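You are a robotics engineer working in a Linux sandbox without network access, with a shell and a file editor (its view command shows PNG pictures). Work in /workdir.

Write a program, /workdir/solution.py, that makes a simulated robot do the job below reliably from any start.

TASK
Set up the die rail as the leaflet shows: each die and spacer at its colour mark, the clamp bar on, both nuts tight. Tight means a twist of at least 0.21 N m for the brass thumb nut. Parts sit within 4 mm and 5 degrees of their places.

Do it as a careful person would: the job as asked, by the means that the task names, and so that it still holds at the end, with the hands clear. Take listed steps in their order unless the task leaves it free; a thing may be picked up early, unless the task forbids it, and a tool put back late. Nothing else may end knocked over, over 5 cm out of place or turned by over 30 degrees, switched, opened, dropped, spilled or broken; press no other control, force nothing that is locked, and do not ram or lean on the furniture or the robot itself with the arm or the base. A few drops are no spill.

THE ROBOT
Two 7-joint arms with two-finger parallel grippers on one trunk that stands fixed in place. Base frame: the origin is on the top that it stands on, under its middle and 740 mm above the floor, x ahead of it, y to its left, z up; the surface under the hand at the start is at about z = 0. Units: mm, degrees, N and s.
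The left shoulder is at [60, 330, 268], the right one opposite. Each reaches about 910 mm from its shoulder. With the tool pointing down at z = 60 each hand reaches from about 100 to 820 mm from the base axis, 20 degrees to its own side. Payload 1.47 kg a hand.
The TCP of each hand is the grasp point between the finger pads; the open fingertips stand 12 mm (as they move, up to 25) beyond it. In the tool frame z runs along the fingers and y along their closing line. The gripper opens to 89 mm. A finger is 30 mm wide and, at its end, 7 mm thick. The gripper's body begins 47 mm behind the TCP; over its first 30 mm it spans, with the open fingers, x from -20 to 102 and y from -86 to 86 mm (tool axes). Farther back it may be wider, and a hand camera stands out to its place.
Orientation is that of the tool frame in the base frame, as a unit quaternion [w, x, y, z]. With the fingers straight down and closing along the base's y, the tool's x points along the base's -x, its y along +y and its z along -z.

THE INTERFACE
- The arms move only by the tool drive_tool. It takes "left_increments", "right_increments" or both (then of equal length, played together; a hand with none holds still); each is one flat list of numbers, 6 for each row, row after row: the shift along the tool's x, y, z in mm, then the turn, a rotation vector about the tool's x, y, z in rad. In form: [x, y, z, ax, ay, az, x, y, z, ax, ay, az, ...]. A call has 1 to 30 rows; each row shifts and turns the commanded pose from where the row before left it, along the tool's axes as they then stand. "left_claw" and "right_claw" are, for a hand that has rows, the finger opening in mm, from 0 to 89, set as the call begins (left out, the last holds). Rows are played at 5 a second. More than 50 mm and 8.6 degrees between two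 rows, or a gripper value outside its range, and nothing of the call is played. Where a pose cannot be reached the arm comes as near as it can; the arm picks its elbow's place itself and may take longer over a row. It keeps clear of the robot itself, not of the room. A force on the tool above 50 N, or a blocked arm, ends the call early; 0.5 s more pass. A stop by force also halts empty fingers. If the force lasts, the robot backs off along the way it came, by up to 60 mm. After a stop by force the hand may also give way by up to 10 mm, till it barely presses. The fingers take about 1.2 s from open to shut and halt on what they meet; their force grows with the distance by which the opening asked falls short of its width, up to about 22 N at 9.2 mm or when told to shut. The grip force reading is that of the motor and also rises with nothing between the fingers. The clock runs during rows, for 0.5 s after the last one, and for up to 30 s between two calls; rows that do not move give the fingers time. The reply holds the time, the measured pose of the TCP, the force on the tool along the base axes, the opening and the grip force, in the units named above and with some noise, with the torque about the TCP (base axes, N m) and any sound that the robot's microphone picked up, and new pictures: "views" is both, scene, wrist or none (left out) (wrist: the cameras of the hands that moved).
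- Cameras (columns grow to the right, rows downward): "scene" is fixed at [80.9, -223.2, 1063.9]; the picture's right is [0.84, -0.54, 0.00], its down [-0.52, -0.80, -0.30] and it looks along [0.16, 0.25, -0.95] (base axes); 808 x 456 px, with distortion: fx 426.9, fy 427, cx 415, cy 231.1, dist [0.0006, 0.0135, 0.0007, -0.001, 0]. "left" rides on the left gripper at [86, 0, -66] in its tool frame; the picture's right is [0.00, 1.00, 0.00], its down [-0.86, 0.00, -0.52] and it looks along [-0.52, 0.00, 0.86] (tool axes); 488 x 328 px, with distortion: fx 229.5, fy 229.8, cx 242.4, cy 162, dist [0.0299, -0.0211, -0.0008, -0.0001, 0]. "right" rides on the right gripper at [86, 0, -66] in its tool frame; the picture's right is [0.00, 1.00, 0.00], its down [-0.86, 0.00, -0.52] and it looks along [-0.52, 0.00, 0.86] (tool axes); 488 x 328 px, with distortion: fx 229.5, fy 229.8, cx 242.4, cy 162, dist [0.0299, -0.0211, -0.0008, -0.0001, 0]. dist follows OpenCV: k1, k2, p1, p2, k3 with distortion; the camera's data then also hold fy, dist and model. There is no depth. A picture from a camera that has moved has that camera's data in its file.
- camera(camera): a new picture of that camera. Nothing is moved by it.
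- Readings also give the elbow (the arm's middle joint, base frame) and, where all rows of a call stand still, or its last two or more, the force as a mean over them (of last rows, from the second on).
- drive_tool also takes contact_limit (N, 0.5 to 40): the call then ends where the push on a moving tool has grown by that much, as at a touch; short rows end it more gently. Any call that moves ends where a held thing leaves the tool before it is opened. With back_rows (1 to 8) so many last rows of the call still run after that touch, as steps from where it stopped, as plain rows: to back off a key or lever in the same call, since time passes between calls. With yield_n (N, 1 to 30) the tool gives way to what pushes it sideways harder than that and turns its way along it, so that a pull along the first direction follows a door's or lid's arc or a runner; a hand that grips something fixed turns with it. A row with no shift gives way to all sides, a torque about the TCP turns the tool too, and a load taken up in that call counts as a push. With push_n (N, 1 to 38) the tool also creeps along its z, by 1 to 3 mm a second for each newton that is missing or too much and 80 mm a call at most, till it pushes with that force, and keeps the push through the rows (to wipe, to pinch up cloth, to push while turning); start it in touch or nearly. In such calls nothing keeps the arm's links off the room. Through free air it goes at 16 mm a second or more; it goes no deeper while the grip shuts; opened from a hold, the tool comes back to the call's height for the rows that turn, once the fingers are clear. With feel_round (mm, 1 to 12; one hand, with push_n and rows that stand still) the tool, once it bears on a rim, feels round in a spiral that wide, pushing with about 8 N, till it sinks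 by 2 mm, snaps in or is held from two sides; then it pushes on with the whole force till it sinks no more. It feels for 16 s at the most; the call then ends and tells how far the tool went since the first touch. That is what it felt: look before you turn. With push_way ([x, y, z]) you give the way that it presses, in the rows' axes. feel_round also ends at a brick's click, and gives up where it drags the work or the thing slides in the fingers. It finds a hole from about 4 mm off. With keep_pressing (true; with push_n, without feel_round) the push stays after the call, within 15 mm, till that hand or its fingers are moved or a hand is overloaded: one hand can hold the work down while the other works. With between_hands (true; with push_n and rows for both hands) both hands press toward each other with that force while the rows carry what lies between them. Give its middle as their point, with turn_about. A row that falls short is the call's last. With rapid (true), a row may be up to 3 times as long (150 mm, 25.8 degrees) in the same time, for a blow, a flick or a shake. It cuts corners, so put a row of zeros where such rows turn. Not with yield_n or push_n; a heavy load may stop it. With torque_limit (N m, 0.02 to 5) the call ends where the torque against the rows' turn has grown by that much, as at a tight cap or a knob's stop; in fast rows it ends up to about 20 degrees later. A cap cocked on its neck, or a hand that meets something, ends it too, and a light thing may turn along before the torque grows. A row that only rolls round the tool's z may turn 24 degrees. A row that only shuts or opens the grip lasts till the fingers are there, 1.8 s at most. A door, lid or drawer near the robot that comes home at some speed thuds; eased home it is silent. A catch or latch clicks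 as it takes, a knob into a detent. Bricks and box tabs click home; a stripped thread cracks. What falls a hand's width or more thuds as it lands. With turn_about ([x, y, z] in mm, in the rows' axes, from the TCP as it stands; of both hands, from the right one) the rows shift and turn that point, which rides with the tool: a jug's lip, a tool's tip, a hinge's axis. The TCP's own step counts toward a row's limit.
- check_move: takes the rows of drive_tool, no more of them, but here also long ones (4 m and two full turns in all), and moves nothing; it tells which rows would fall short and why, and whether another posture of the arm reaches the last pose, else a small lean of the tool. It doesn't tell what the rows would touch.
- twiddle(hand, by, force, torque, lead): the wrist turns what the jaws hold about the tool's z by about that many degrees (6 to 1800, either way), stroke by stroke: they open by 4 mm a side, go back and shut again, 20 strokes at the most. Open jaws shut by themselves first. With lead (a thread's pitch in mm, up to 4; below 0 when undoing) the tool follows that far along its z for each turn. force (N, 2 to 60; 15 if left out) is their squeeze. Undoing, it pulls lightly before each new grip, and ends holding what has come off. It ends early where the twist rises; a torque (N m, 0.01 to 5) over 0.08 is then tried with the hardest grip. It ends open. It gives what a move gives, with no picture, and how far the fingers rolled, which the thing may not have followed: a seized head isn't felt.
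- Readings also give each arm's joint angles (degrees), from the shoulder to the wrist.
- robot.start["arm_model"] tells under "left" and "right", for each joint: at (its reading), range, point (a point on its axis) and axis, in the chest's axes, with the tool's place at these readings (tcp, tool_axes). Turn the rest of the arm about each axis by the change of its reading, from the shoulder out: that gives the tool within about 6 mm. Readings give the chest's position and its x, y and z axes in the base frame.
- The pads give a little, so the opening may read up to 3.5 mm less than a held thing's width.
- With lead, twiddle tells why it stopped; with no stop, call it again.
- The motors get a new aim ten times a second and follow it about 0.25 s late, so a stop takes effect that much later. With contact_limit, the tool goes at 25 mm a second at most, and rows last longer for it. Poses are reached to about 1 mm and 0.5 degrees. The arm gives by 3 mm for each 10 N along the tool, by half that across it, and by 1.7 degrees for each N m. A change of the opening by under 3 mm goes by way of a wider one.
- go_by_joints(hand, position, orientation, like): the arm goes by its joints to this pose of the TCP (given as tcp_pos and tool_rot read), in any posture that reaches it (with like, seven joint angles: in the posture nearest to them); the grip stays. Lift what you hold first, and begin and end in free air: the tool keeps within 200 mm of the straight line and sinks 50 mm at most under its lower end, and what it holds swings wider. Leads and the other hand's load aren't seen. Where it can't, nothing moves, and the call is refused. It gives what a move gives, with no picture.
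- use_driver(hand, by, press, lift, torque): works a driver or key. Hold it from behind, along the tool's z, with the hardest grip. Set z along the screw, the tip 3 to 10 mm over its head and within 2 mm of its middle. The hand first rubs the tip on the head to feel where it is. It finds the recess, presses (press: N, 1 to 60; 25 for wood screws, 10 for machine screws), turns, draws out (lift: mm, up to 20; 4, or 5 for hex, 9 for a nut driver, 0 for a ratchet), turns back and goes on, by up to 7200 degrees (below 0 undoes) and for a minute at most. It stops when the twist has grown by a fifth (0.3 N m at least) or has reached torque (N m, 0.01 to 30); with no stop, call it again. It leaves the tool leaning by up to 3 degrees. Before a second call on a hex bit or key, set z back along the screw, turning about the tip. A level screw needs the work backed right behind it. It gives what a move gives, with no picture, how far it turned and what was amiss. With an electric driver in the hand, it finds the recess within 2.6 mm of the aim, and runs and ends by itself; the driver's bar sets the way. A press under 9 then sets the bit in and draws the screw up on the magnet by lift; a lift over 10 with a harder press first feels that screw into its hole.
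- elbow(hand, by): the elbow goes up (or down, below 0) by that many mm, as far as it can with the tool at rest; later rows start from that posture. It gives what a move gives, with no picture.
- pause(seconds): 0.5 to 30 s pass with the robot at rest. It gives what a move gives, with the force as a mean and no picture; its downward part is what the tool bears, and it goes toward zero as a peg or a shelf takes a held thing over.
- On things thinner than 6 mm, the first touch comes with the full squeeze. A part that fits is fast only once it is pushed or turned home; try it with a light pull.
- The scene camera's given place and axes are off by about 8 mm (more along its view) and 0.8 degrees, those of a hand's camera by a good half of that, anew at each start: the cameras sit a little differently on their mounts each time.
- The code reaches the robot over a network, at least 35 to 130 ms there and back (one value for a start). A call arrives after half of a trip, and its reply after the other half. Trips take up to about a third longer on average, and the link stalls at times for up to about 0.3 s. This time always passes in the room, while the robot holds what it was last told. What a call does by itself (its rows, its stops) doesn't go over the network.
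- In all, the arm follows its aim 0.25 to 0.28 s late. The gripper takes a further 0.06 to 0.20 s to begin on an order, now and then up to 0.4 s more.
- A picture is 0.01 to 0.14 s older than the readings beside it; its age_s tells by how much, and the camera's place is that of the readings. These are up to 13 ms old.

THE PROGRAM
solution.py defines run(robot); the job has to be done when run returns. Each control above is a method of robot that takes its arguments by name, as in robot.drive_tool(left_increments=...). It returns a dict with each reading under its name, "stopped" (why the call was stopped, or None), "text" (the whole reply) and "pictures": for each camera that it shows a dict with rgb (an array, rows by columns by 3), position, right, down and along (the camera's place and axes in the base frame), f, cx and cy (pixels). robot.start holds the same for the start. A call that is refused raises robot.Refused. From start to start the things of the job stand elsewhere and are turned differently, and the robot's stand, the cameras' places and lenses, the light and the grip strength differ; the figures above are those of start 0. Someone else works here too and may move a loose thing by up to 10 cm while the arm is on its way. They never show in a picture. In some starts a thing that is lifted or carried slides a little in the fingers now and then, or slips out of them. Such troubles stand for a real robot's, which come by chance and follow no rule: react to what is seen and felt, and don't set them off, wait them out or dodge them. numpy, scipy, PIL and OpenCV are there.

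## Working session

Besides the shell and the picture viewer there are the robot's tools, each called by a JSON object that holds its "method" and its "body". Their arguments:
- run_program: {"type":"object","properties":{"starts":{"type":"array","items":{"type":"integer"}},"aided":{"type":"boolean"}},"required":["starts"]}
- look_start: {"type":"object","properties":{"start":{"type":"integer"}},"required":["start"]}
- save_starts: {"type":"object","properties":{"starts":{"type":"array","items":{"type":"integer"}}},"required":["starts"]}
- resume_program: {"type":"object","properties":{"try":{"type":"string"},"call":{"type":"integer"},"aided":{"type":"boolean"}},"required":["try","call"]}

Start 0 reads:
t: 0.0
left_tcp_pos: [379.9, 94.8, 300.0]
left_tool_rot: [0.0, 0.0, 1.0, 0.0]
left_ft_force: [-1.4, -0.6, -0.8]
left_torque: [0.01, 0.05, 0.02]
left_grip_width: 88.8
left_grip_force: 0.0
left_joint angles: [48.8, -16.2, -10.9, 121.4, -3.2, 74.5, -140.9]
left_elbow: [46.3, 360.9, 562.6]
right_tcp_pos: [403.1, -286.0, 364.3]
right_tool_rot: [0.0, 0.0, 1.0, 0.0]
right_ft_force: [-0.5, 0.3, 0.9]
right_torque: [-0.03, 0.04, 0.01]
right_grip_width: 88.7
right_grip_force: 0.1
right_joint angles: [85.0, -48.9, -46.8, 116.0, -33.9, 100.2, -136.7]
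right_elbow: [82.0, -529.2, 488.2]
chest position: [0.1, -0.1, 268.0]
chest axes: [[1.0, 0.0, 0.0], [0.0, 1.0, 0.0], [0.0, 0.0, 1.0]]
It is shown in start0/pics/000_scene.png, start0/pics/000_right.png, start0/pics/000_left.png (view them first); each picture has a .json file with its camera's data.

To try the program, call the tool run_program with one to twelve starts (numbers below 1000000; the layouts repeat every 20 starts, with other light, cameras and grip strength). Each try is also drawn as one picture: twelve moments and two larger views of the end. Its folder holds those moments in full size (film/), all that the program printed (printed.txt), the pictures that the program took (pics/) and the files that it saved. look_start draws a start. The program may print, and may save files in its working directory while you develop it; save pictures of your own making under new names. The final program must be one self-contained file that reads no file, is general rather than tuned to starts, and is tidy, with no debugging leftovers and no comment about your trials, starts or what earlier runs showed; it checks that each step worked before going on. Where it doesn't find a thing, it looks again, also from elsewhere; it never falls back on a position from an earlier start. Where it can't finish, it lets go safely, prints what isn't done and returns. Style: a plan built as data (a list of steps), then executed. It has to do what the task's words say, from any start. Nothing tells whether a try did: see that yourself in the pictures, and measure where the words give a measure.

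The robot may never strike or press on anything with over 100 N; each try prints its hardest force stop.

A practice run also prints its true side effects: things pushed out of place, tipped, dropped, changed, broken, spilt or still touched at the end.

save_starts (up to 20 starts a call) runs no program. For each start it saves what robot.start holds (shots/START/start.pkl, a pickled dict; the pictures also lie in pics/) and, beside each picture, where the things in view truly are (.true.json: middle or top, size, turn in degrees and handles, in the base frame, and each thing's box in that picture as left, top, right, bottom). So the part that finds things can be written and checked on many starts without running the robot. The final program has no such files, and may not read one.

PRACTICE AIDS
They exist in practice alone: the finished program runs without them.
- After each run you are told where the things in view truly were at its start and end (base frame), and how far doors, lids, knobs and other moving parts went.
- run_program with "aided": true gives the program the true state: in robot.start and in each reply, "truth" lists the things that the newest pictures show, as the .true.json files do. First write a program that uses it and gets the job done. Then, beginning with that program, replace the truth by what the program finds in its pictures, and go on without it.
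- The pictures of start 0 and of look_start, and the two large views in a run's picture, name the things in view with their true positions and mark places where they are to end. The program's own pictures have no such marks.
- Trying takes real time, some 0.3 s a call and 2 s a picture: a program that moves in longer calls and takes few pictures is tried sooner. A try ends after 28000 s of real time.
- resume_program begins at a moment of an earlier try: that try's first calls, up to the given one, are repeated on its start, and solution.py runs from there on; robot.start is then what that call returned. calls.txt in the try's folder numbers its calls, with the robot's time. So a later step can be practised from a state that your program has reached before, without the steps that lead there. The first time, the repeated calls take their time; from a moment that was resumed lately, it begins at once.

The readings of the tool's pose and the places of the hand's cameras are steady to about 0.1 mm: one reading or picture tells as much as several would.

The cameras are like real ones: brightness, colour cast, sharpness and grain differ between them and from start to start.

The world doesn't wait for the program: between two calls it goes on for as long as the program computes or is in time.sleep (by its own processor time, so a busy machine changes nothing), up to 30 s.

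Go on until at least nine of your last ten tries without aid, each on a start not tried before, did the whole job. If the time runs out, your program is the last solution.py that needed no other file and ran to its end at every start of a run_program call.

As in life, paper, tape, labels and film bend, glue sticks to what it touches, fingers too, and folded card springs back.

```bash
cd /workdir; ls -laR . | head -50; cat start0/pics/*.json; nproc; free -g; python3 -c "import cv2, numpy, scipy; print(cv2.__version__, numpy.__version__, scipy.__version__)"; pip list 2>/dev/null
```

```text
.:
total 16
drwxr-xr-x  4 agent agent 4096 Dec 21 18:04 .
drwxr-xr-x 22 root  root  4096 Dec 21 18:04 ..
drwxr-xr-x  2 agent agent 4096 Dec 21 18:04 pics
drwxr-xr-x  3 agent agent 4096 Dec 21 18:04 start0

./pics:
total 8
drwxr-xr-x 2 agent agent 4096 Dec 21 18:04 .
drwxr-xr-x 4 agent agent 4096 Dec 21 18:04 ..

./start0:
total 12
drwxr-xr-x 3 agent agent 4096 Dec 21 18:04 .
drwxr-xr-x 4 agent agent 4096 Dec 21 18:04 ..
drwxr-xr-x 2 agent agent 4096 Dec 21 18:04 pics

./start0/pics:
total 920
drwxr-xr-x 2 agent agent   4096 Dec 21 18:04 .
drwxr-xr-x 3 agent agent   4096 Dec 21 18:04 ..
-rw-r--r-- 1 agent agent    271 Jan  1  1970 000_left.json
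-rw-r--r-- 1 agent agent 221661 Jan  1  1970 000_left.png
-rw-r--r-- 1 agent agent    274 Jan  1  1970 000_right.json
-rw-r--r-- 1 agent agent 211702 Jan  1  1970 000_right.png
-rw-r--r-- 1 agent agent    271 Jan  1  1970 000_scene.json
-rw-r--r-- 1 agent agent 479344 Jan  1  1970 000_scene.png
{"position": [292.5, 94.6, 365.9], "right": [-0.0002, 1.0, 0.0009], "down": [0.8561, -0.0003, 0.5167], "along": [0.5167, 0.0009, -0.8561], "f": 229.5, "cx": 242.4, "cy": 162.0, "fy": 229.8, "dist": [0.0299, -0.0211, -0.0008, -0.0001, 0], "model": "radial", "age_s": 0.03}{"position": [316.5, -286.5, 430.7], "right": [-0.0001, 1.0, 0.0008], "down": [0.8563, -0.0003, 0.5164], "along": [0.5164, 0.0007, -0.8563], "f": 229.5, "cx": 242.4, "cy": 162.0, "fy": 229.8, "dist": [0.0299, -0.0211, -0.0008, -0.0001, 0], "model": "radial", "age_s": 0.025}{"position": [80.9, -223.2, 1063.9], "right": [0.84, -0.5426, 0.0], "down": [-0.5176, -0.8013, -0.3001], "along": [0.1628, 0.2521, -0.9539], "f": 426.9, "cx": 415.0, "cy": 231.1, "fy": 427.0, "dist": [0.0006, 0.0135, 0.0007, -0.001, 0], "model": "radial", "age_s": 0.062}2
               total        used        free      shared  buff/cache   available
Mem:               3           0           3           0           0           3
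Swap:              0           0           0
4.12.0 2.3.5 1.16.1
```

View /workdir/start0/pics/000_scene.png

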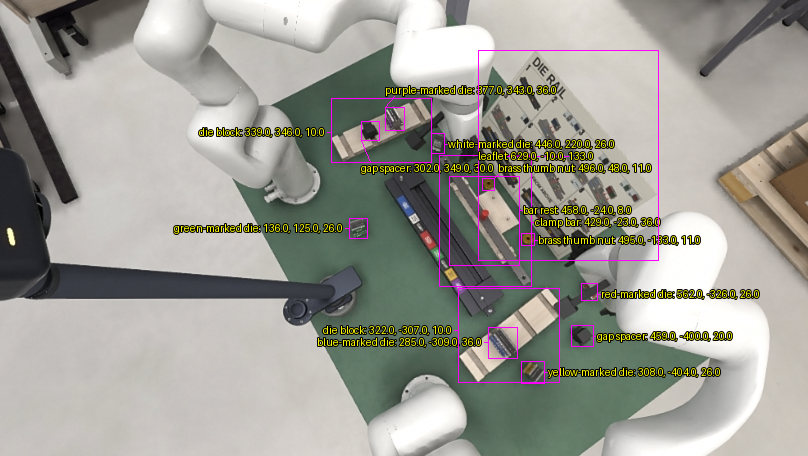

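View /workdir/start0/pics/000_left.png

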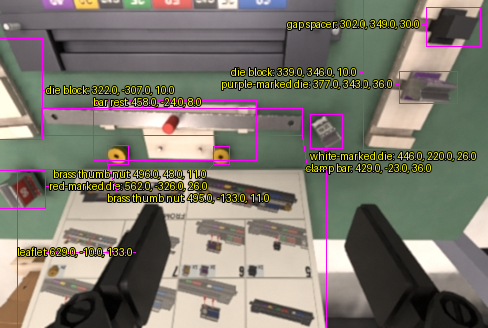

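View /workdir/start0/pics/000_right.png

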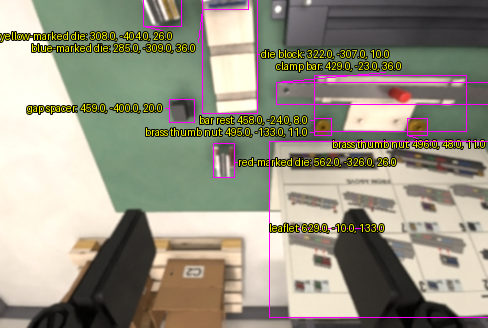

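{"method": "save_starts", "body": {"starts": [0,1,2,3,4,5,6,7,8,9,10,11,12,13,14,15,16,17,18,19]}}

```text
shots/0: start.pkl, pics/000_scene.true.json, pics/000_right.true.json, pics/000_left.true.json
shots/1: start.pkl, pics/000_scene.true.json, pics/000_right.true.json, pics/000_left.true.json
shots/2: start.pkl, pics/000_scene.true.json, pics/000_right.true.json, pics/000_left.true.json
shots/3: start.pkl, pics/000_scene.true.json, pics/000_right.true.json, pics/000_left.true.json
shots/4: start.pkl, pics/000_scene.true.json, pics/000_right.true.json, pics/000_left.true.json
shots/5: start.pkl, pics/000_scene.true.json, pics/000_right.true.json, pics/000_left.true.json
shots/6: start.pkl, pics/000_scene.true.json, pics/000_right.true.json, pics/000_left.true.json
shots/7: start.pkl, pics/000_scene.true.json, pics/000_right.true.json, pics/000_left.true.json
shots/8: start.pkl, pics/000_scene.true.json, pics/000_right.true.json, pics/000_left.true.json
shots/9: start.pkl, pics/000_scene.true.json, pics/000_right.true.json, pics/000_left.true.json
shots/10: start.pkl, pics/000_scene.true.json, pics/000_right.true.json, pics/000_left.true.json
shots/11: start.pkl, pics/000_scene.true.json, pics/000_right.true.json, pics/000_left.true.json
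shots/12: start.pkl, pics/000_scene.true.json, pics/000_right.true.json, pics/000_left.true.json
shots/13: start.pkl, pics/000_scene.true.json, pics/000_right.true.json, pics/000_left.true.json
shots/14: start.pkl, pics/000_scene.true.json, pics/000_right.true.json, pics/000_left.true.json
shots/15: start.pkl, pics/000_scene.true.json, pics/000_right.true.json, pics/000_left.true.json
shots/16: start.pkl, pics/000_scene.true.json, pics/000_right.true.json, pics/000_left.true.json
shots/17: start.pkl, pics/000_scene.true.json, pics/000_right.true.json, pics/000_left.true.json
shots/18: start.pkl, pics/000_scene.true.json, pics/000_right.true.json, pics/000_left.true.json
shots/19: start.pkl, pics/000_scene.true.json, pics/000_right.true.json, pics/000_left.true.json
```

{"method": "look_start", "body": {"start": 1}}

```text
t: 0.0
left_tcp_pos: [380.3, 263.8, 331.3]
left_tool_rot: [0.0, 0.0, 1.0, 0.0]
left_ft_force: [-0.1, -0.3, 0.2]
left_torque: [-0.04, 0.0, 0.02]
left_grip_width: 89.0
left_grip_force: 0.1
left_joint angles: [65.2, -40.5, -37.1, 126.3, -23.1, 88.1, -143.9]
left_elbow: [24.1, 484.5, 518.0]
right_tcp_pos: [438.0, -149.6, 270.1]
right_tool_rot: [0.0, 0.0, 1.0, 0.0]
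right_ft_force: [0.1, -0.2, 0.2]
right_torque: [0.03, 0.01, -0.01]
right_grip_width: 88.6
right_grip_force: 0.2
right_joint angles: [83.3, -18.9, -51.4, 121.4, -15.5, 71.3, -141.4]
right_elbow: [94.1, -397.3, 555.2]
chest position: [-0.0, -0.1, 268.0]
chest axes: [[1.0, 0.0, 0.0], [0.0, 1.0, 0.0], [0.0, 0.0, 1.0]]
pictures: runs/002_start1/pics/000_scene.png, runs/002_start1/pics/000_right.png, runs/002_start1/pics/000_left.png
```

```bash
cd /workdir; cat shots/0/pics/000_scene.true.json; echo; python3 -c "
import pickle
s=pickle.load(open('shots/0/start.pkl','rb'))
for k,v in s.items():
    if k=='pictures':
        for c,p in v.items(): print(c,{a:(b if a!='rgb' else b.shape) for a,b in p.items()})
    else: print(k,repr(v))
"
```

```text
{"time_s": 0.0, "things": [{"name": "green-marked die", "centre": [136.0, 125.0, 26.0], "size": [35.0, 40.0, 52.0], "yaw": 169.0, "tilt": 0, "foot_top_z": [0.0, 52.0], "box": [349, 218, 367, 238]}, {"name": "gap spacer", "centre": [302.0, 349.0, 30.0], "size": [30.0, 40.0, 40.0], "yaw": -94.0, "tilt": 0, "foot_top_z": [10.0, 50.0], "box": [361, 121, 379, 140]}, {"name": "purple-marked die", "centre": [377.0, 343.0, 36.0], "size": [40.0, 40.0, 52.0], "yaw": -94.0, "tilt": 0, "foot_top_z": [10.0, 62.0], "box": [385, 107, 404, 130]}, {"name": "white-marked die", "centre": [446.0, 220.0, 26.0], "size": [25.0, 40.0, 52.0], "yaw": -54.0, "tilt": 0, "foot_top_z": [0.0, 52.0], "box": [431, 133, 444, 153]}, {"name": "yellow-marked die", "centre": [308.0, -404.0, 26.0], "size": [30.0, 40.0, 52.0], "yaw": 15.0, "tilt": 0, "foot_top_z": [0.0, 52.0], "box": [521, 361, 544, 383]}, {"name": "blue-marked die", "centre": [285.0, -309.0, 36.0], "size": [60.0, 40.0, 52.0], "yaw": -86.0, "tilt": 0, "foot_top_z": [10.0, 62.0], "box": [488, 327, 517, 358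]}, {"name": "gap spacer", "centre": [459.0, -400.0, 20.0], "size": [30.0, 40.0, 40.0], "yaw": -177.0, "tilt": 0, "foot_top_z": [0.0, 40.0], "box": [571, 325, 593, 346]}, {"name": "red-marked die", "centre": [562.0, -326.0, 26.0], "size": [50.0, 40.0, 52.0], "yaw": -180.0, "tilt": 0, "foot_top_z": [0.0, 52.0], "box": [581, 283, 597, 300]}, {"name": "clamp bar", "centre": [429.0, -23.0, 36.0], "size": [406.0, 24.0, 43.0], "yaw": -92.0, "tilt": 0, "foot_top_z": [14.0, 57.0], "box": [439, 155, 531, 286]}, {"name": "brass thumb nut", "centre": [496.0, 48.0, 11.0], "size": [30.0, 30.0, 22.0], "yaw": 37.0, "tilt": 0, "foot_top_z": [0.0, 22.0], "box": [482, 178, 494, 190]}, {"name": "brass thumb nut", "centre": [495.0, -133.0, 11.0], "size": [30.0, 30.0, 22.0], "yaw": -1.0, "tilt": 0, "foot_top_z": [0.0, 22.0], "box": [521, 233, 534, 245]}, {"name": "bar rest", "centre": [458.0, -24.0, 8.0], "size": [260.0, 102.0, 16.0], "yaw": -92.0, "tilt": 0, "foot_top_z": [0.0, 16.0], "box": [449, 176, 519, 265]}, {"name": "leaflet", "centre": [629.0, -10.0, 133.0], "size": [420.0, 193.0, 265.0], "yaw": -90.0, "tilt": 0, "foot_top_z": [0.0, 265.0], "box": [478, 50, 658, 260]}, {"name": "die block", "centre": [322.0, -307.0, 10.0], "size": [72.0, 280.0, 20.0], "yaw": -86.0, "tilt": 0, "foot_top_z": [0.0, 20.0], "box": [458, 288, 559, 382]}, {"name": "die block", "centre": [339.0, 346.0, 10.0], "size": [72.0, 280.0, 20.0], "yaw": -94.0, "tilt": 0, "foot_top_z": [0.0, 20.0], "box": [331, 98, 431, 162]}]}
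stopped None
text 't: 0.0\nleft_tcp_pos: [379.9, 94.8, 300.0]\nleft_tool_rot: [0.0, 0.0, 1.0, 0.0]\nleft_ft_force: [-1.4, -0.6, -0.8]\nleft_torque: [0.01, 0.05, 0.02]\nleft_grip_width: 88.8\nleft_grip_force: 0.0\nleft_joint angles: [48.8, -16.2, -10.9, 121.4, -3.2, 74.5, -140.9]\nleft_elbow: [46.3, 360.9, 562.6]\nright_tcp_pos: [403.1, -286.0, 364.3]\nright_tool_rot: [0.0, 0.0, 1.0, 0.0]\nright_ft_force: [-0.5, 0.3, 0.9]\nright_torque: [-0.03, 0.04, 0.01]\nright_grip_width: 88.7\nright_grip_force: 0.1\nright_joint angles: [85.0, -48.9, -46.8, 116.0, -33.9, 100.2, -136.7]\nright_elbow: [82.0, -529.2, 488.2]\nchest position: [0.1, -0.1, 268.0]\nchest axes: [[1.0, 0.0, 0.0], [0.0, 1.0, 0.0], [0.0, 0.0, 1.0]]'
t 0.0
left_tcp_pos [379.9, 94.8, 300.0]
left_tool_rot [0.0, 0.0, 1.0, 0.0]
left_ft_force [-1.4, -0.6, -0.8]
left_torque [0.01, 0.05, 0.02]
left_grip_width 88.8
left_grip_force 0.0
left_joint angles [48.8, -16.2, -10.9, 121.4, -3.2, 74.5, -140.9]
left_elbow [46.3, 360.9, 562.6]
right_tcp_pos [403.1, -286.0, 364.3]
right_tool_rot [0.0, 0.0, 1.0, 0.0]
right_ft_force [-0.5, 0.3, 0.9]
right_torque [-0.03, 0.04, 0.01]
right_grip_width 88.7
right_grip_force 0.1
right_joint angles [85.0, -48.9, -46.8, 116.0, -33.9, 100.2, -136.7]
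right_elbow [82.0, -529.2, 488.2]
chest position [0.1, -0.1, 268.0]
chest axes [[1.0, 0.0, 0.0], [0.0, 1.0, 0.0], [0.0, 0.0, 1.0]]
scene {'position': array([  80.9, -223.2, 1063.9]), 'right': array([ 0.84  , -0.5426,  0.    ]), 'down': array([-0.5176, -0.8013, -0.3001]), 'along': array([ 0.1628,  0.2521, -0.9539]), 'f': 426.9, 'cx': 415.0, 'cy': 231.1, 'fy': 427.0, 'dist': array([ 0.0006,  0.0135,  0.0007, -0.001 ,  0.    ]), 'model': 'radial', 'age_s': 0.062, 'rgb': (456, 808, 3)}
right {'position': array([ 316.5, -286.5,  430.7]), 'right': array([-1.e-04,  1.e+00,  8.e-04]), 'down': array([ 8.563e-01, -3.000e-04,  5.164e-01]), 'along': array([ 5.164e-01,  7.000e-04, -8.563e-01]), 'f': 229.5, 'cx': 242.4, 'cy': 162.0, 'fy': 229.8, 'dist': array([ 0.0299, -0.0211, -0.0008, -0.0001,  0.    ]), 'model': 'radial', 'age_s': 0.025, 'rgb': (328, 488, 3)}
left {'position': array([292.5,  94.6, 365.9]), 'right': array([-2.e-04,  1.e+00,  9.e-04]), 'down': array([ 8.561e-01, -3.000e-04,  5.167e-01]), 'along': array([ 0.5167,  0.0009, -0.8561]), 'f': 229.5, 'cx': 242.4, 'cy': 162.0, 'fy': 229.8, 'dist': array([ 0.0299, -0.0211, -0.0008, -0.0001,  0.    ]), 'model': 'radial', 'age_s': 0.03, 'rgb': (328, 488, 3)}
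arm_model {'left': {'at': [48.83, -16.2, -10.95, 121.43, -3.17, 74.51, -140.85], 'range': [[-175.0, 175.0], [-116.0, 118.0], [-175.0, 175.0], [-3.0, 181.0], [-175.0, 175.0], [-95.0, 178.0], [-175.0, 175.0]], 'point': [[60.0, 330.0, 0.0], [60.0, 330.0, 0.0], [6.2, 391.5, 281.4], [46.3, 360.8, 295.8], [321.0, 142.7, 278.9], [321.0, 142.7, 278.9], [379.9, 94.7, 181.9]], 'axis': [[0.0, 0.0, -1.0], [0.7528, 0.6583, 0.0], [0.1836, -0.21, -0.9603], [0.619, 0.7836, -0.053], [-0.7473, 0.6084, 0.2671], [0.6314, 0.7754, 0.0003], [-0.0002, -0.0003, 1.0]], 'slides': [False, False, False, False, False, False, False], 'tcp': [379.9, 94.8, 32.1], 'tool_axes': [[-1.0, 0.0001, -0.0002], [0.0001, 1.0, 0.0003], [0.0002, 0.0003, -1.0]]}, 'right': {'at': [84.95, -48.92, -46.77, 115.97, -33.9, 100.17, -136.74], 'range': [[-175.0, 175.0], [-116.0, 118.0], [-175.0, 175.0], [-3.0, 181.0], [-175.0, 175.0], [-95.0, 178.0], [-175.0, 175.0]], 'point': [[60.0, -330.0, 0.0], [60.0, -330.0, 0.0], [40.6, -550.0, 192.6], [80.8, -529.8, 219.7], [347.7, -338.2, 343.4], [347.7, -338.2, 343.4], [403.1, -286.1, 246.4]], 'axis': [[0.0, 0.0, 1.0], [-0.9961, 0.088, 0.0], [-0.0663, -0.7508, 0.6571], [-0.6401, 0.5372, 0.5492], [0.7171, 0.6743, 0.1763], [-0.685, 0.7285, 0.0003], [-0.0004, 0.0, -1.0]], 'slides': [False, False, False, False, False, False, False], 'tcp': [403.0, -286.1, 96.6], 'tool_axes': [[-1.0, 0.0003, 0.0004], [0.0003, 1.0, 0.0], [-0.0004, 0.0, -1.0]]}}
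```

View /workdir/runs/002_start1/pics/000_scene.png

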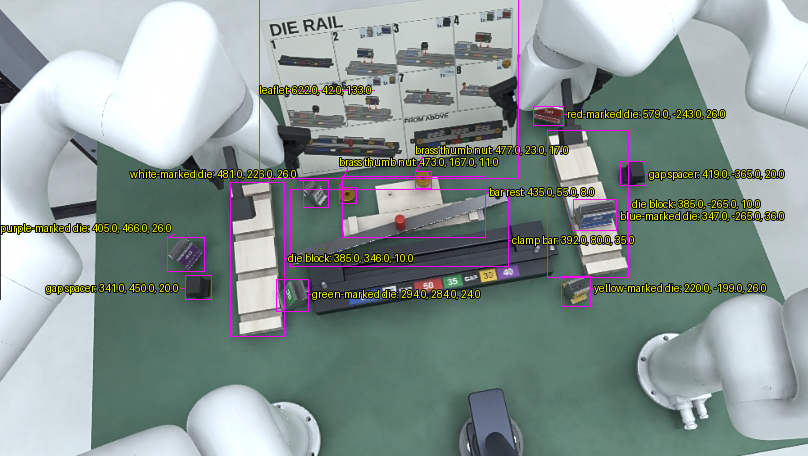

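```bash
cd /workdir; python3 -c "
import json
for s in range(20):
    T={}
    for c in ['scene','left','right']:
        d=json.load(open(f'shots/{s}/pics/000_{c}.true.json'))
        for t in d['things']:
            T[(t['name'],tuple(t['centre']))]=t
    print('---',s, json.load(open(f'shots/{s}/pics/000_scene.json'))['position'])
    for k in sorted(T):
        t=T[k]; print('  ',t['name'],[int(v) for v in t['centre']],[int(v) for v in t['size']],int(t['yaw']),t['tilt'],[int(v) for v in t['foot_top_z']], {a:b for a,b in t.items() if a not in ('name','centre','size','yaw','tilt','foot_top_z','box')} or '')
"
```

```text
--- 0 [80.9, -223.2, 1063.9]
   bar rest [458, -24, 8] [260, 102, 16] -92 0 [0, 16] 
   blue-marked die [285, -309, 36] [60, 40, 52] -86 0 [10, 62] 
   brass thumb nut [495, -133, 11] [30, 30, 22] -1 0 [0, 22] 
   brass thumb nut [496, 48, 11] [30, 30, 22] 37 0 [0, 22] 
   clamp bar [429, -23, 36] [406, 24, 43] -92 0 [14, 57] 
   die block [322, -307, 10] [72, 280, 20] -86 0 [0, 20] 
   die block [339, 346, 10] [72, 280, 20] -94 0 [0, 20] 
   gap spacer [302, 349, 30] [30, 40, 40] -94 0 [10, 50] 
   gap spacer [459, -400, 20] [30, 40, 40] -177 0 [0, 40] 
   green-marked die [136, 125, 26] [35, 40, 52] 169 0 [0, 52] 
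   leaflet [629, -10, 133] [420, 193, 265] -90 0 [0, 265] 
   purple-marked die [377, 343, 36] [40, 40, 52] -94 0 [10, 62] 
   red-marked die [562, -326, 26] [50, 40, 52] -180 0 [0, 52] 
   white-marked die [446, 220, 26] [25, 40, 52] -54 0 [0, 52] 
   yellow-marked die [308, -404, 26] [30, 40, 52] 15 0 [0, 52] 
--- 1 [-18.2, 109.8, 1039.8]
   bar rest [435, 55, 8] [260, 102, 16] -90 0 [0, 16] 
   blue-marked die [347, -265, 36] [60, 40, 52] -90 0 [10, 62] 
   brass thumb nut [473, 167, 11] [30, 30, 22] 154 0 [0, 22] 
   brass thumb nut [477, 23, 17] [30, 30, 22] -33 0 [6, 28] 
   clamp bar [392, 80, 35] [406, 24, 43] -82 0 [14, 57] 
   die block [385, -265, 10] [72, 280, 20] -90 0 [0, 20] 
   die block [385, 346, 10] [72, 280, 20] -90 0 [0, 20] 
   gap spacer [341, 450, 20] [30, 40, 40] -7 0 [0, 40] 
   gap spacer [419, -365, 20] [30, 40, 40] -7 0 [0, 40] 
   green-marked die [294, 284, 24] [35, 40, 52] -168 34 [-8, 57] 
   leaflet [622, 42, 133] [420, 193, 265] -91 0 [0, 265] 
   purple-marked die [405, 466, 26] [40, 40, 52] -42 0 [0, 52] 
   red-marked die [579, -243, 26] [50, 40, 52] 65 0 [0, 52] 
   white-marked die [481, 226, 26] [25, 40, 52] -44 0 [0, 52] 
   yellow-marked die [220, -199, 26] [30, 40, 52] 102 0 [0, 52] 
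--- 2 [91.5, 328.6, 1074.9]
   bar rest [448, 113, 8] [260, 102, 16] -93 0 [0, 16] 
   blue-marked die [389, -330, 26] [60, 40, 52] -58 0 [0, 52] 
   brass thumb nut [478, 147, 17] [30, 30, 22] -93 0 [6, 28] 
   brass thumb nut [489, 64, 17] [30, 30, 22] 37 0 [6, 28] 
   clamp bar [419, 114, 36] [406, 24, 43] -93 0 [14, 57] 
   die block [334, 384, 10] [72, 280, 20] -90 0 [0, 20] 
   die block [378, -222, 10] [72, 280, 20] -88 0 [0, 20] 
   gap spacer [407, 486, 20] [30, 40, 40] -121 0 [0, 40] 
   gap spacer [415, -220, 30] [30, 40, 40] -88 0 [10, 50] 
   green-marked die [335, 514, 26] [35, 40, 52] -12 0 [0, 52] 
   leaflet [623, 57, 133] [420, 193, 265] -91 0 [0, 265] 
   purple-marked die [372, 384, 36] [40, 40, 52] -90 0 [10, 62] 
   red-marked die [592, -222, 26] [50, 40, 52] 149 0 [0, 52] 
   white-marked die [547, 452, 26] [25, 40, 52] 88 0 [0, 52] 
   yellow-marked die [161, -196, 26] [30, 40, 52] -168 0 [0, 52] 
--- 3 [-18.2, 81.9, 1093.9]
   bar rest [453, 65, 8] [260, 102, 16] -94 0 [0, 16] 
   blue-marked die [244, -244, 36] [60, 40, 52] -94 0 [10, 62] 
   brass thumb nut [479, 28, 17] [30, 30, 22] -94 0 [6, 28] 
   brass thumb nut [494, 234, 11] [30, 30, 22] 119 0 [0, 22] 
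   clamp bar [388, 67, 22] [406, 24, 43] 86 0 [0, 43] 
   die block [282, -246, 10] [72, 280, 20] -94 0 [0, 20] 
   die block [385, 396, 10] [72, 280, 20] -90 0 [0, 20] 
   gap spacer [275, 466, 20] [30, 40, 40] 91 0 [0, 40] 
   gap spacer [335, -305, 19] [30, 40, 40] 176 34 [-8, 47] 
   green-marked die [262, 327, 25] [35, 40, 52] -31 60 [-5, 56] 
   leaflet [629, 90, 133] [420, 193, 265] -90 0 [0, 265] 
   purple-marked die [419, 518, 26] [40, 40, 52] 69 0 [0, 52] 
   red-marked die [475, -139, 26] [50, 40, 52] -103 0 [0, 52] 
   white-marked die [522, 501, 26] [25, 40, 52] 169 0 [0, 52] 
   yellow-marked die [157, -43, 26] [30, 40, 52] -19 0 [0, 52] 
--- 4 [-59.9, 38.6, 1068.3]
   bar rest [439, -110, 8] [260, 102, 16] -90 0 [0, 16] 
   blue-marked die [258, -345, 26] [60, 40, 52] 0 0 [0, 52] 
   brass thumb nut [487, -165, 17] [30, 30, 22] 150 0 [6, 28] 
   brass thumb nut [497, 13, 11] [30, 30, 22] 89 0 [0, 22] 
   clamp bar [410, -110, 36] [406, 24, 43] -90 0 [14, 57] 
   die block [380, -432, 10] [72, 280, 20] -93 0 [0, 20] 
   die block [386, 184, 10] [72, 280, 20] -86 0 [0, 20] 
   gap spacer [331, 302, 20] [30, 40, 40] -115 0 [0, 40] 
   gap spacer [469, -330, 19] [30, 40, 40] -157 34 [-8, 47] 
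   green-marked die [153, 168, 26] [35, 40, 52] 138 0 [0, 52] 
   leaflet [633, -107, 133] [420, 193, 265] -91 0 [0, 265] 
   purple-marked die [374, 126, 25] [40, 40, 52] 4 36 [-8, 58] 
   red-marked die [520, -347, 18] [50, 40, 52] 172 103 [-8, 43] 
   white-marked die [545, 251, 13] [25, 40, 52] -3 90 [0, 25] 
   yellow-marked die [163, -260, 26] [30, 40, 52] -35 0 [0, 52] 
--- 5 [58.6, -84.5, 1115.3]
   bar rest [455, -38, 8] [260, 102, 16] -91 0 [0, 16] 
   blue-marked die [342, -342, 36] [60, 40, 52] -90 0 [10, 62] 
   brass thumb nut [477, -118, 11] [30, 30, 22] -94 0 [0, 22] 
   brass thumb nut [494, 87, 11] [30, 30, 22] 16 0 [0, 22] 
   clamp bar [426, -38, 36] [406, 24, 43] -91 0 [14, 57] 
   die block [379, -342, 10] [72, 280, 20] -90 0 [0, 20] 
   die block [379, 283, 10] [72, 280, 20] -91 0 [0, 20] 
   gap spacer [279, 381, 20] [30, 40, 40] 117 0 [0, 40] 
   gap spacer [413, -408, 19] [30, 40, 40] -160 34 [-8, 47] 
   green-marked die [175, 247, 26] [35, 40, 52] 83 0 [0, 52] 
   leaflet [629, -3, 133] [420, 193, 265] -90 0 [0, 265] 
   purple-marked die [395, 346, 24] [40, 40, 52] -18 34 [-8, 57] 
   red-marked die [563, -276, 26] [50, 40, 52] -71 0 [0, 52] 
   white-marked die [586, 308, 26] [25, 40, 52] 50 0 [0, 52] 
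   yellow-marked die [136, -213, 26] [30, 40, 52] -103 0 [0, 52] 
--- 6 [-32.6, -131.3, 1005.1]
   bar rest [385, 31, 8] [260, 102, 16] -88 0 [0, 16] 
   blue-marked die [288, -355, 26] [60, 40, 52] 167 0 [0, 52] 
   brass thumb nut [406, -21, 17] [30, 30, 22] 125 0 [6, 28] 
   brass thumb nut [425, -75, 11] [30, 30, 22] -161 0 [0, 22] 
   clamp bar [356, 30, 36] [406, 24, 43] -88 0 [14, 57] 
   die block [335, 345, 10] [72, 280, 20] -90 0 [0, 20] 
   die block [347, -254, 10] [72, 280, 20] -87 0 [0, 20] 
   gap spacer [272, 280, 20] [30, 40, 40] -28 0 [0, 40] 
   gap spacer [413, -346, 20] [30, 40, 40] -70 0 [0, 40] 
   green-marked die [178, 235, 26] [35, 40, 52] -58 0 [0, 52] 
   leaflet [580, 32, 133] [420, 193, 265] -88 0 [0, 265] 
   purple-marked die [335, 279, 26] [40, 40, 52] 83 0 [0, 52] 
   red-marked die [459, -247, 36] [50, 40, 52] -87 0 [10, 62] 
   white-marked die [423, 248, 26] [25, 40, 52] -15 0 [0, 52] 
   yellow-marked die [82, -199, 26] [30, 40, 52] 106 0 [0, 52] 
--- 7 [12.2, -20.0, 1039.4]
   bar rest [448, -3, 8] [260, 102, 16] -93 0 [0, 16] 
   blue-marked die [300, -270, 20] [60, 40, 52] 25 93 [-2, 41] 
   brass thumb nut [465, 45, 17] [30, 30, 22] 64 0 [6, 28] 
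   brass thumb nut [491, 107, 11] [30, 30, 22] -143 0 [0, 22] 
   clamp bar [419, -2, 36] [406, 24, 43] -93 0 [14, 57] 
   die block [294, 347, 10] [72, 280, 20] -94 0 [0, 20] 
   die block [426, -350, 10] [72, 280, 20] -85 0 [0, 20] 
   gap spacer [262, 239, 15] [30, 40, 40] -96 90 [0, 30] 
   gap spacer [464, -347, 30] [30, 40, 40] -85 0 [10, 50] 
   green-marked die [211, 179, 26] [35, 40, 52] -54 0 [0, 52] 
   leaflet [629, -10, 133] [420, 193, 265] -90 0 [0, 265] 
   purple-marked die [331, 344, 36] [40, 40, 52] -94 0 [10, 62] 
   red-marked die [416, -252, 26] [50, 40, 52] -147 0 [0, 52] 
   white-marked die [451, 260, 26] [25, 40, 52] -112 0 [0, 52] 
   yellow-marked die [100, -177, 26] [30, 40, 52] -40 0 [0, 52] 
--- 8 [43.4, -156.6, 1072.2]
   bar rest [445, -14, 8] [260, 102, 16] -91 0 [0, 16] 
   blue-marked die [263, -492, 26] [60, 40, 52] 40 0 [0, 52] 
   brass thumb nut [469, -192, 11] [30, 30, 22] -104 0 [0, 22] 
   brass thumb nut [494, -40, 17] [30, 30, 22] -109 0 [6, 28] 
   clamp bar [416, -14, 36] [406, 24, 43] -91 0 [14, 57] 
   die block [385, -365, 10] [72, 280, 20] -90 0 [0, 20] 
   die block [420, 275, 10] [72, 280, 20] -99 0 [0, 20] 
   gap spacer [347, 183, 20] [30, 40, 40] -153 0 [0, 40] 
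   gap spacer [395, -456, 20] [30, 40, 40] -11 0 [0, 40] 
   green-marked die [204, 180, 26] [35, 40, 52] -44 0 [0, 52] 
   leaflet [629, -60, 133] [420, 193, 265] -90 0 [0, 265] 
   purple-marked die [457, 269, 36] [40, 40, 52] -99 0 [10, 62] 
   red-marked die [581, -323, 26] [50, 40, 52] 147 0 [0, 52] 
   white-marked die [476, 185, 26] [25, 40, 52] 26 0 [0, 52] 
   yellow-marked die [295, -430, 24] [30, 40, 52] 18 34 [-8, 57] 
--- 9 [-162.0, -584.1, 1416.1]
   bar rest [378, -170, 8] [260, 102, 16] -91 0 [0, 16] 
   blue-marked die [174, -462, 36] [60, 40, 52] -86 0 [10, 62] 
   brass thumb nut [401, -258, 11] [30, 30, 22] -112 0 [0, 22] 
   brass thumb nut [408, -135, 17] [30, 30, 22] -91 0 [6, 28] 
   clamp bar [349, -169, 36] [406, 24, 43] -91 0 [14, 57] 
   die block [423, 160, 10] [72, 280, 20] -84 0 [0, 20] 
   gap spacer [353, -563, 20] [30, 40, 40] 11 0 [0, 40] 
   gap spacer [386, 156, 30] [30, 40, 40] -84 0 [10, 50] 
   green-marked die [95, 99, 26] [35, 40, 52] 45 0 [0, 52] 
   leaflet [582, -127, 133] [420, 193, 265] -89 0 [0, 265] 
   purple-marked die [350, 89, 26] [40, 40, 52] -176 0 [0, 52] 
   red-marked die [536, -433, 26] [50, 40, 52] -121 0 [0, 52] 
   white-marked die [433, 0, 26] [25, 40, 52] 124 0 [0, 52] 
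   yellow-marked die [149, -573, 26] [30, 40, 52] 119 0 [0, 52] 
--- 10 [-121.1, 3.7, 1092.0]
   bar rest [431, 9, 8] [260, 102, 16] -91 0 [0, 16] 
   blue-marked die [252, -398, 26] [60, 40, 52] -160 0 [0, 52] 
   brass thumb nut [460, -27, 17] [30, 30, 22] -91 0 [6, 28] 
   brass thumb nut [460, 142, 11] [30, 30, 22] 172 0 [0, 22] 
   clamp bar [401, 40, 36] [406, 24, 43] 87 0 [14, 57] 
   die block [385, -315, 10] [72, 280, 20] -90 0 [0, 20] 
   die block [385, 295, 10] [72, 280, 20] -90 0 [0, 20] 
   gap spacer [347, 295, 30] [30, 40, 40] -90 0 [10, 50] 
   gap spacer [402, -417, 20] [30, 40, 40] 179 0 [0, 40] 
   green-marked die [190, 312, 26] [35, 40, 52] -73 0 [0, 52] 
   leaflet [609, 2, 133] [420, 193, 265] -90 0 [0, 265] 
   purple-marked die [522, 364, 26] [40, 40, 52] -105 0 [0, 52] 
   red-marked die [468, -186, 26] [50, 40, 52] -89 0 [0, 52] 
   white-marked die [454, 373, 26] [25, 40, 52] 102 0 [0, 52] 
   yellow-marked die [183, -138, 26] [30, 40, 52] 110 0 [0, 52] 
--- 11 [-287.3, -162.7, 1433.9]
   bar rest [439, -210, 8] [260, 102, 16] -90 0 [0, 16] 
   blue-marked die [414, -619, 26] [60, 40, 52] -127 0 [0, 52] 
   brass thumb nut [468, -175, 17] [30, 30, 22] -90 0 [6, 28] 
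   brass thumb nut [486, -239, 17] [30, 30, 22] -55 0 [6, 28] 
   clamp bar [410, -210, 36] [406, 24, 43] -90 0 [14, 57] 
   die block [385, -515, 10] [72, 280, 20] -90 0 [0, 20] 
   die block [385, 95, 10] [72, 280, 20] -90 0 [0, 20] 
   gap spacer [322, 166, 20] [30, 40, 40] -62 0 [0, 40] 
   gap spacer [386, -443, 20] [30, 40, 40] 86 0 [0, 40] 
   green-marked die [106, 60, 26] [35, 40, 52] 75 0 [0, 52] 
   leaflet [629, -210, 133] [420, 193, 265] -90 0 [0, 265] 
   purple-marked die [348, 32, 26] [40, 40, 52] -38 0 [0, 52] 
   red-marked die [477, -405, 26] [50, 40, 52] 145 0 [0, 52] 
   white-marked die [464, 181, 26] [25, 40, 52] 116 0 [0, 52] 
   yellow-marked die [140, -478, 26] [30, 40, 52] -85 0 [0, 52] 
--- 12 [-37.7, 854.4, 527.1]
   bar rest [456, 114, 8] [260, 102, 16] -88 0 [0, 16] 
   blue-marked die [347, -215, 36] [60, 40, 52] -90 0 [10, 62] 
   brass thumb nut [375, 265, 11] [30, 30, 22] 8 0 [0, 22] 
   brass thumb nut [499, 80, 17] [30, 30, 22] 65 0 [6, 28] 
   clamp bar [427, 113, 36] [406, 24, 43] -88 0 [14, 57] 
   die block [385, -215, 10] [72, 280, 20] -90 0 [0, 20] 
   die block [385, 395, 10] [72, 280, 20] -90 0 [0, 20] 
   gap spacer [189, 465, 20] [30, 40, 40] 127 0 [0, 40] 
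   gap spacer [400, -136, 20] [30, 40, 40] 151 0 [0, 40] 
   green-marked die [149, 217, 26] [35, 40, 52] 3 0 [0, 52] 
   leaflet [629, 90, 133] [420, 193, 265] -90 0 [0, 265] 
   purple-marked die [350, 330, 24] [40, 40, 52] 5 34 [-8, 57] 
   red-marked die [617, -193, 26] [50, 40, 52] 68 0 [0, 52] 
   white-marked die [484, 318, 26] [25, 40, 52] -2 0 [0, 52] 
   yellow-marked die [438, -320, 26] [30, 40, 52] -1 0 [0, 52] 
--- 13 [-70.3, -112.9, 1072.0]
   bar rest [436, 24, 8] [260, 102, 16] -95 0 [0, 16] 
   blue-marked die [449, -255, 26] [60, 40, 52] -5 0 [0, 52] 
   brass thumb nut [462, -13, 17] [30, 30, 22] -95 0 [6, 28] 
   brass thumb nut [498, 45, 12] [30, 30, 22] -149 57 [-10, 35] 
   clamp bar [407, 27, 36] [406, 24, 43] -95 0 [14, 57] 
   die block [368, 303, 10] [72, 280, 20] -89 0 [0, 20] 
   die block [385, -315, 10] [72, 280, 20] -90 0 [0, 20] 
   gap spacer [330, 302, 30] [30, 40, 40] -89 0 [10, 50] 
   gap spacer [342, -463, 20] [30, 40, 40] -126 0 [0, 40] 
   green-marked die [152, 153, 26] [35, 40, 52] -88 0 [0, 52] 
   leaflet [636, -16, 133] [420, 193, 265] -91 0 [0, 265] 
   purple-marked die [339, 419, 26] [40, 40, 52] -146 0 [0, 52] 
   red-marked die [504, -409, 18] [50, 40, 52] 173 103 [-8, 43] 
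   white-marked die [588, 269, 26] [25, 40, 52] -173 0 [0, 52] 
   yellow-marked die [166, -268, 26] [30, 40, 52] -42 0 [0, 52] 
--- 14 [-200.7, 605.3, 756.4]
   bar rest [392, 45, 8] [260, 102, 16] -88 0 [0, 16] 
   blue-marked die [428, -339, 26] [60, 40, 52] 141 0 [0, 52] 
   brass thumb nut [427, -89, 11] [30, 30, 22] -36 0 [0, 22] 
   brass thumb nut [433, 38, 17] [30, 30, 22] 61 0 [6, 28] 
   clamp bar [363, 44, 36] [406, 24, 43] -88 0 [14, 57] 
   die block [335, -265, 10] [72, 280, 20] -90 0 [0, 20] 
   die block [335, 344, 10] [72, 280, 20] -90 0 [0, 20] 
   gap spacer [295, 282, 19] [30, 40, 40] 23 34 [-8, 47] 
   gap spacer [361, -198, 20] [30, 40, 40] -123 0 [0, 40] 
   green-marked die [229, 425, 26] [35, 40, 52] 149 0 [0, 52] 
   leaflet [579, 40, 133] [420, 193, 265] -90 0 [0, 265] 
   purple-marked die [355, 406, 24] [40, 40, 52] -106 34 [-8, 57] 
   red-marked die [576, -271, 26] [50, 40, 52] 69 0 [0, 52] 
   white-marked die [357, 465, 26] [25, 40, 52] 19 0 [0, 52] 
   yellow-marked die [47, -218, 26] [30, 40, 52] -154 0 [0, 52] 
--- 15 [69.8, 898.6, 449.1]
   bar rest [447, -54, 8] [260, 102, 16] -86 0 [0, 16] 
   blue-marked die [306, -368, 36] [60, 40, 52] -79 0 [10, 62] 
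   brass thumb nut [478, -87, 17] [30, 30, 22] -86 0 [6, 28] 
   brass thumb nut [496, 148, 11] [30, 30, 22] -25 0 [0, 22] 
   clamp bar [418, -56, 36] [406, 24, 43] -86 0 [14, 57] 
   die block [343, -362, 10] [72, 280, 20] -79 0 [0, 20] 
   die block [385, 295, 10] [72, 280, 20] -90 0 [0, 20] 
   gap spacer [183, 338, 20] [30, 40, 40] 10 0 [0, 40] 
   gap spacer [380, -355, 30] [30, 40, 40] -79 0 [10, 50] 
   green-marked die [148, 152, 26] [35, 40, 52] -50 0 [0, 52] 
   leaflet [631, -48, 133] [420, 193, 265] -90 0 [0, 265] 
   purple-marked die [279, 442, 26] [40, 40, 52] -66 0 [0, 52] 
   red-marked die [453, -341, 36] [50, 40, 52] -79 0 [10, 62] 
   white-marked die [440, 200, 26] [25, 40, 52] 83 0 [0, 52] 
   yellow-marked die [135, -203, 26] [30, 40, 52] -133 0 [0, 52] 
--- 16 [100.1, -86.3, 1097.5]
   bar rest [437, 121, 8] [260, 102, 16] -96 0 [0, 16] 
   blue-marked die [293, -298, 36] [60, 40, 52] -73 0 [10, 62] 
   brass thumb nut [498, 220, 11] [30, 30, 22] 44 0 [0, 22] 
   brass thumb nut [509, 157, 12] [30, 30, 22] 95 57 [-10, 35] 
   clamp bar [409, 124, 36] [406, 24, 43] -96 0 [14, 57] 
   die block [329, -286, 10] [72, 280, 20] -73 0 [0, 20] 
   die block [385, 395, 10] [72, 280, 20] -90 0 [0, 20] 
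   gap spacer [384, 507, 20] [30, 40, 40] -126 0 [0, 40] 
   gap spacer [385, -171, 20] [30, 40, 40] -93 0 [0, 40] 
   green-marked die [169, 295, 26] [35, 40, 52] -46 0 [0, 52] 
   leaflet [635, 72, 133] [420, 193, 265] -89 0 [0, 265] 
   purple-marked die [509, 468, 26] [40, 40, 52] -98 0 [0, 52] 
   red-marked die [467, -185, 24] [50, 40, 52] -176 34 [-8, 57] 
   white-marked die [575, 383, 26] [25, 40, 52] -118 0 [0, 52] 
   yellow-marked die [213, -43, 26] [30, 40, 52] 164 0 [0, 52] 
--- 17 [-39.3, 896.3, 509.9]
   bar rest [435, 88, 8] [260, 102, 16] -89 0 [0, 16] 
   blue-marked die [347, -215, 36] [60, 40, 52] -90 0 [10, 62] 
   brass thumb nut [474, 0, 11] [30, 30, 22] 116 0 [0, 22] 
   brass thumb nut [498, 144, 12] [30, 30, 22] -80 57 [-10, 35] 
   clamp bar [406, 88, 36] [406, 24, 43] -89 0 [14, 57] 
   die block [385, -215, 10] [72, 280, 20] -90 0 [0, 20] 
   die block [385, 395, 10] [72, 280, 20] -90 0 [0, 20] 
   gap spacer [383, 330, 20] [30, 40, 40] 161 0 [0, 40] 
   gap spacer [419, -311, 20] [30, 40, 40] -33 0 [0, 40] 
   green-marked die [197, 321, 26] [35, 40, 52] 129 0 [0, 52] 
   leaflet [638, -17, 133] [420, 193, 265] -90 0 [0, 265] 
   purple-marked die [470, 318, 26] [40, 40, 52] 68 0 [0, 52] 
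   red-marked die [481, -129, 26] [50, 40, 52] 109 0 [0, 52] 
   white-marked die [575, 404, 26] [25, 40, 52] -127 0 [0, 52] 
   yellow-marked die [250, -305, 26] [30, 40, 52] 176 0 [0, 52] 
--- 18 [-64.2, 44.0, 986.2]
   bar rest [439, 90, 8] [260, 102, 16] -90 0 [0, 16] 
   blue-marked die [176, -101, 26] [60, 40, 52] 48 0 [0, 52] 
   brass thumb nut [464, 34, 17] [30, 30, 22] -140 0 [6, 28] 
   brass thumb nut [471, -74, 11] [30, 30, 22] -135 0 [0, 22] 
   clamp bar [410, 90, 36] [406, 24, 43] -90 0 [14, 57] 
   die block [383, 419, 10] [72, 280, 20] -80 0 [0, 20] 
   die block [400, -233, 10] [72, 280, 20] -97 0 [0, 20] 
   gap spacer [333, 335, 20] [30, 40, 40] -46 0 [0, 40] 
   gap spacer [392, -147, 20] [30, 40, 40] 99 0 [0, 40] 
   green-marked die [213, 271, 26] [35, 40, 52] 157 0 [0, 52] 
   leaflet [623, 133, 133] [420, 193, 265] -91 0 [0, 265] 
   purple-marked die [420, 425, 36] [40, 40, 52] -80 0 [10, 62] 
   red-marked die [487, -143, 18] [50, 40, 52] -173 103 [-8, 43] 
   white-marked die [474, 326, 26] [25, 40, 52] 83 0 [0, 52] 
   yellow-marked die [116, -206, 26] [30, 40, 52] 173 0 [0, 52] 
--- 19 [-94.5, 0.6, 776.8]
   bar rest [389, 40, 8] [260, 102, 16] -90 0 [0, 16] 
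   blue-marked die [294, -198, 24] [60, 40, 52] -161 34 [-8, 57] 
   brass thumb nut [413, -71, 11] [30, 30, 22] 34 0 [0, 22] 
   brass thumb nut [435, 54, 17] [30, 30, 22] 58 0 [6, 28] 
   clamp bar [360, 40, 36] [406, 24, 43] -90 0 [14, 57] 
   die block [335, -266, 10] [72, 280, 20] -90 0 [0, 20] 
   die block [335, 345, 10] [72, 280, 20] -90 0 [0, 20] 
   gap spacer [220, 275, 15] [30, 40, 40] 87 90 [0, 30] 
   gap spacer [343, -359, 20] [30, 40, 40] -14 0 [0, 40] 
   green-marked die [80, 203, 26] [35, 40, 52] -157 0 [0, 52] 
   leaflet [586, 15, 133] [420, 193, 265] -90 0 [0, 265] 
   purple-marked die [380, 277, 24] [40, 40, 52] -140 34 [-8, 57] 
   red-marked die [454, -370, 26] [50, 40, 52] -112 0 [0, 52] 
   white-marked die [382, 460, 26] [25, 40, 52] -3 0 [0, 52] 
   yellow-marked die [144, -137, 26] [30, 40, 52] -80 0 [0, 52] 
```

```bash
cd /workdir; mkdir -p view; python3 -c "
import pickle, numpy as np, cv2
for g in range(5):
    ims=[pickle.load(open(f'shots/{s}/start.pkl','rb'))['pictures']['scene']['rgb'] for s in range(g*4,g*4+4)]
    m=np.vstack([np.hstack(ims[:2]),np.hstack(ims[2:])])
    cv2.imwrite(f'view/sc{g}.png',m[...,::-1])
"
```

```text
(no output)
```

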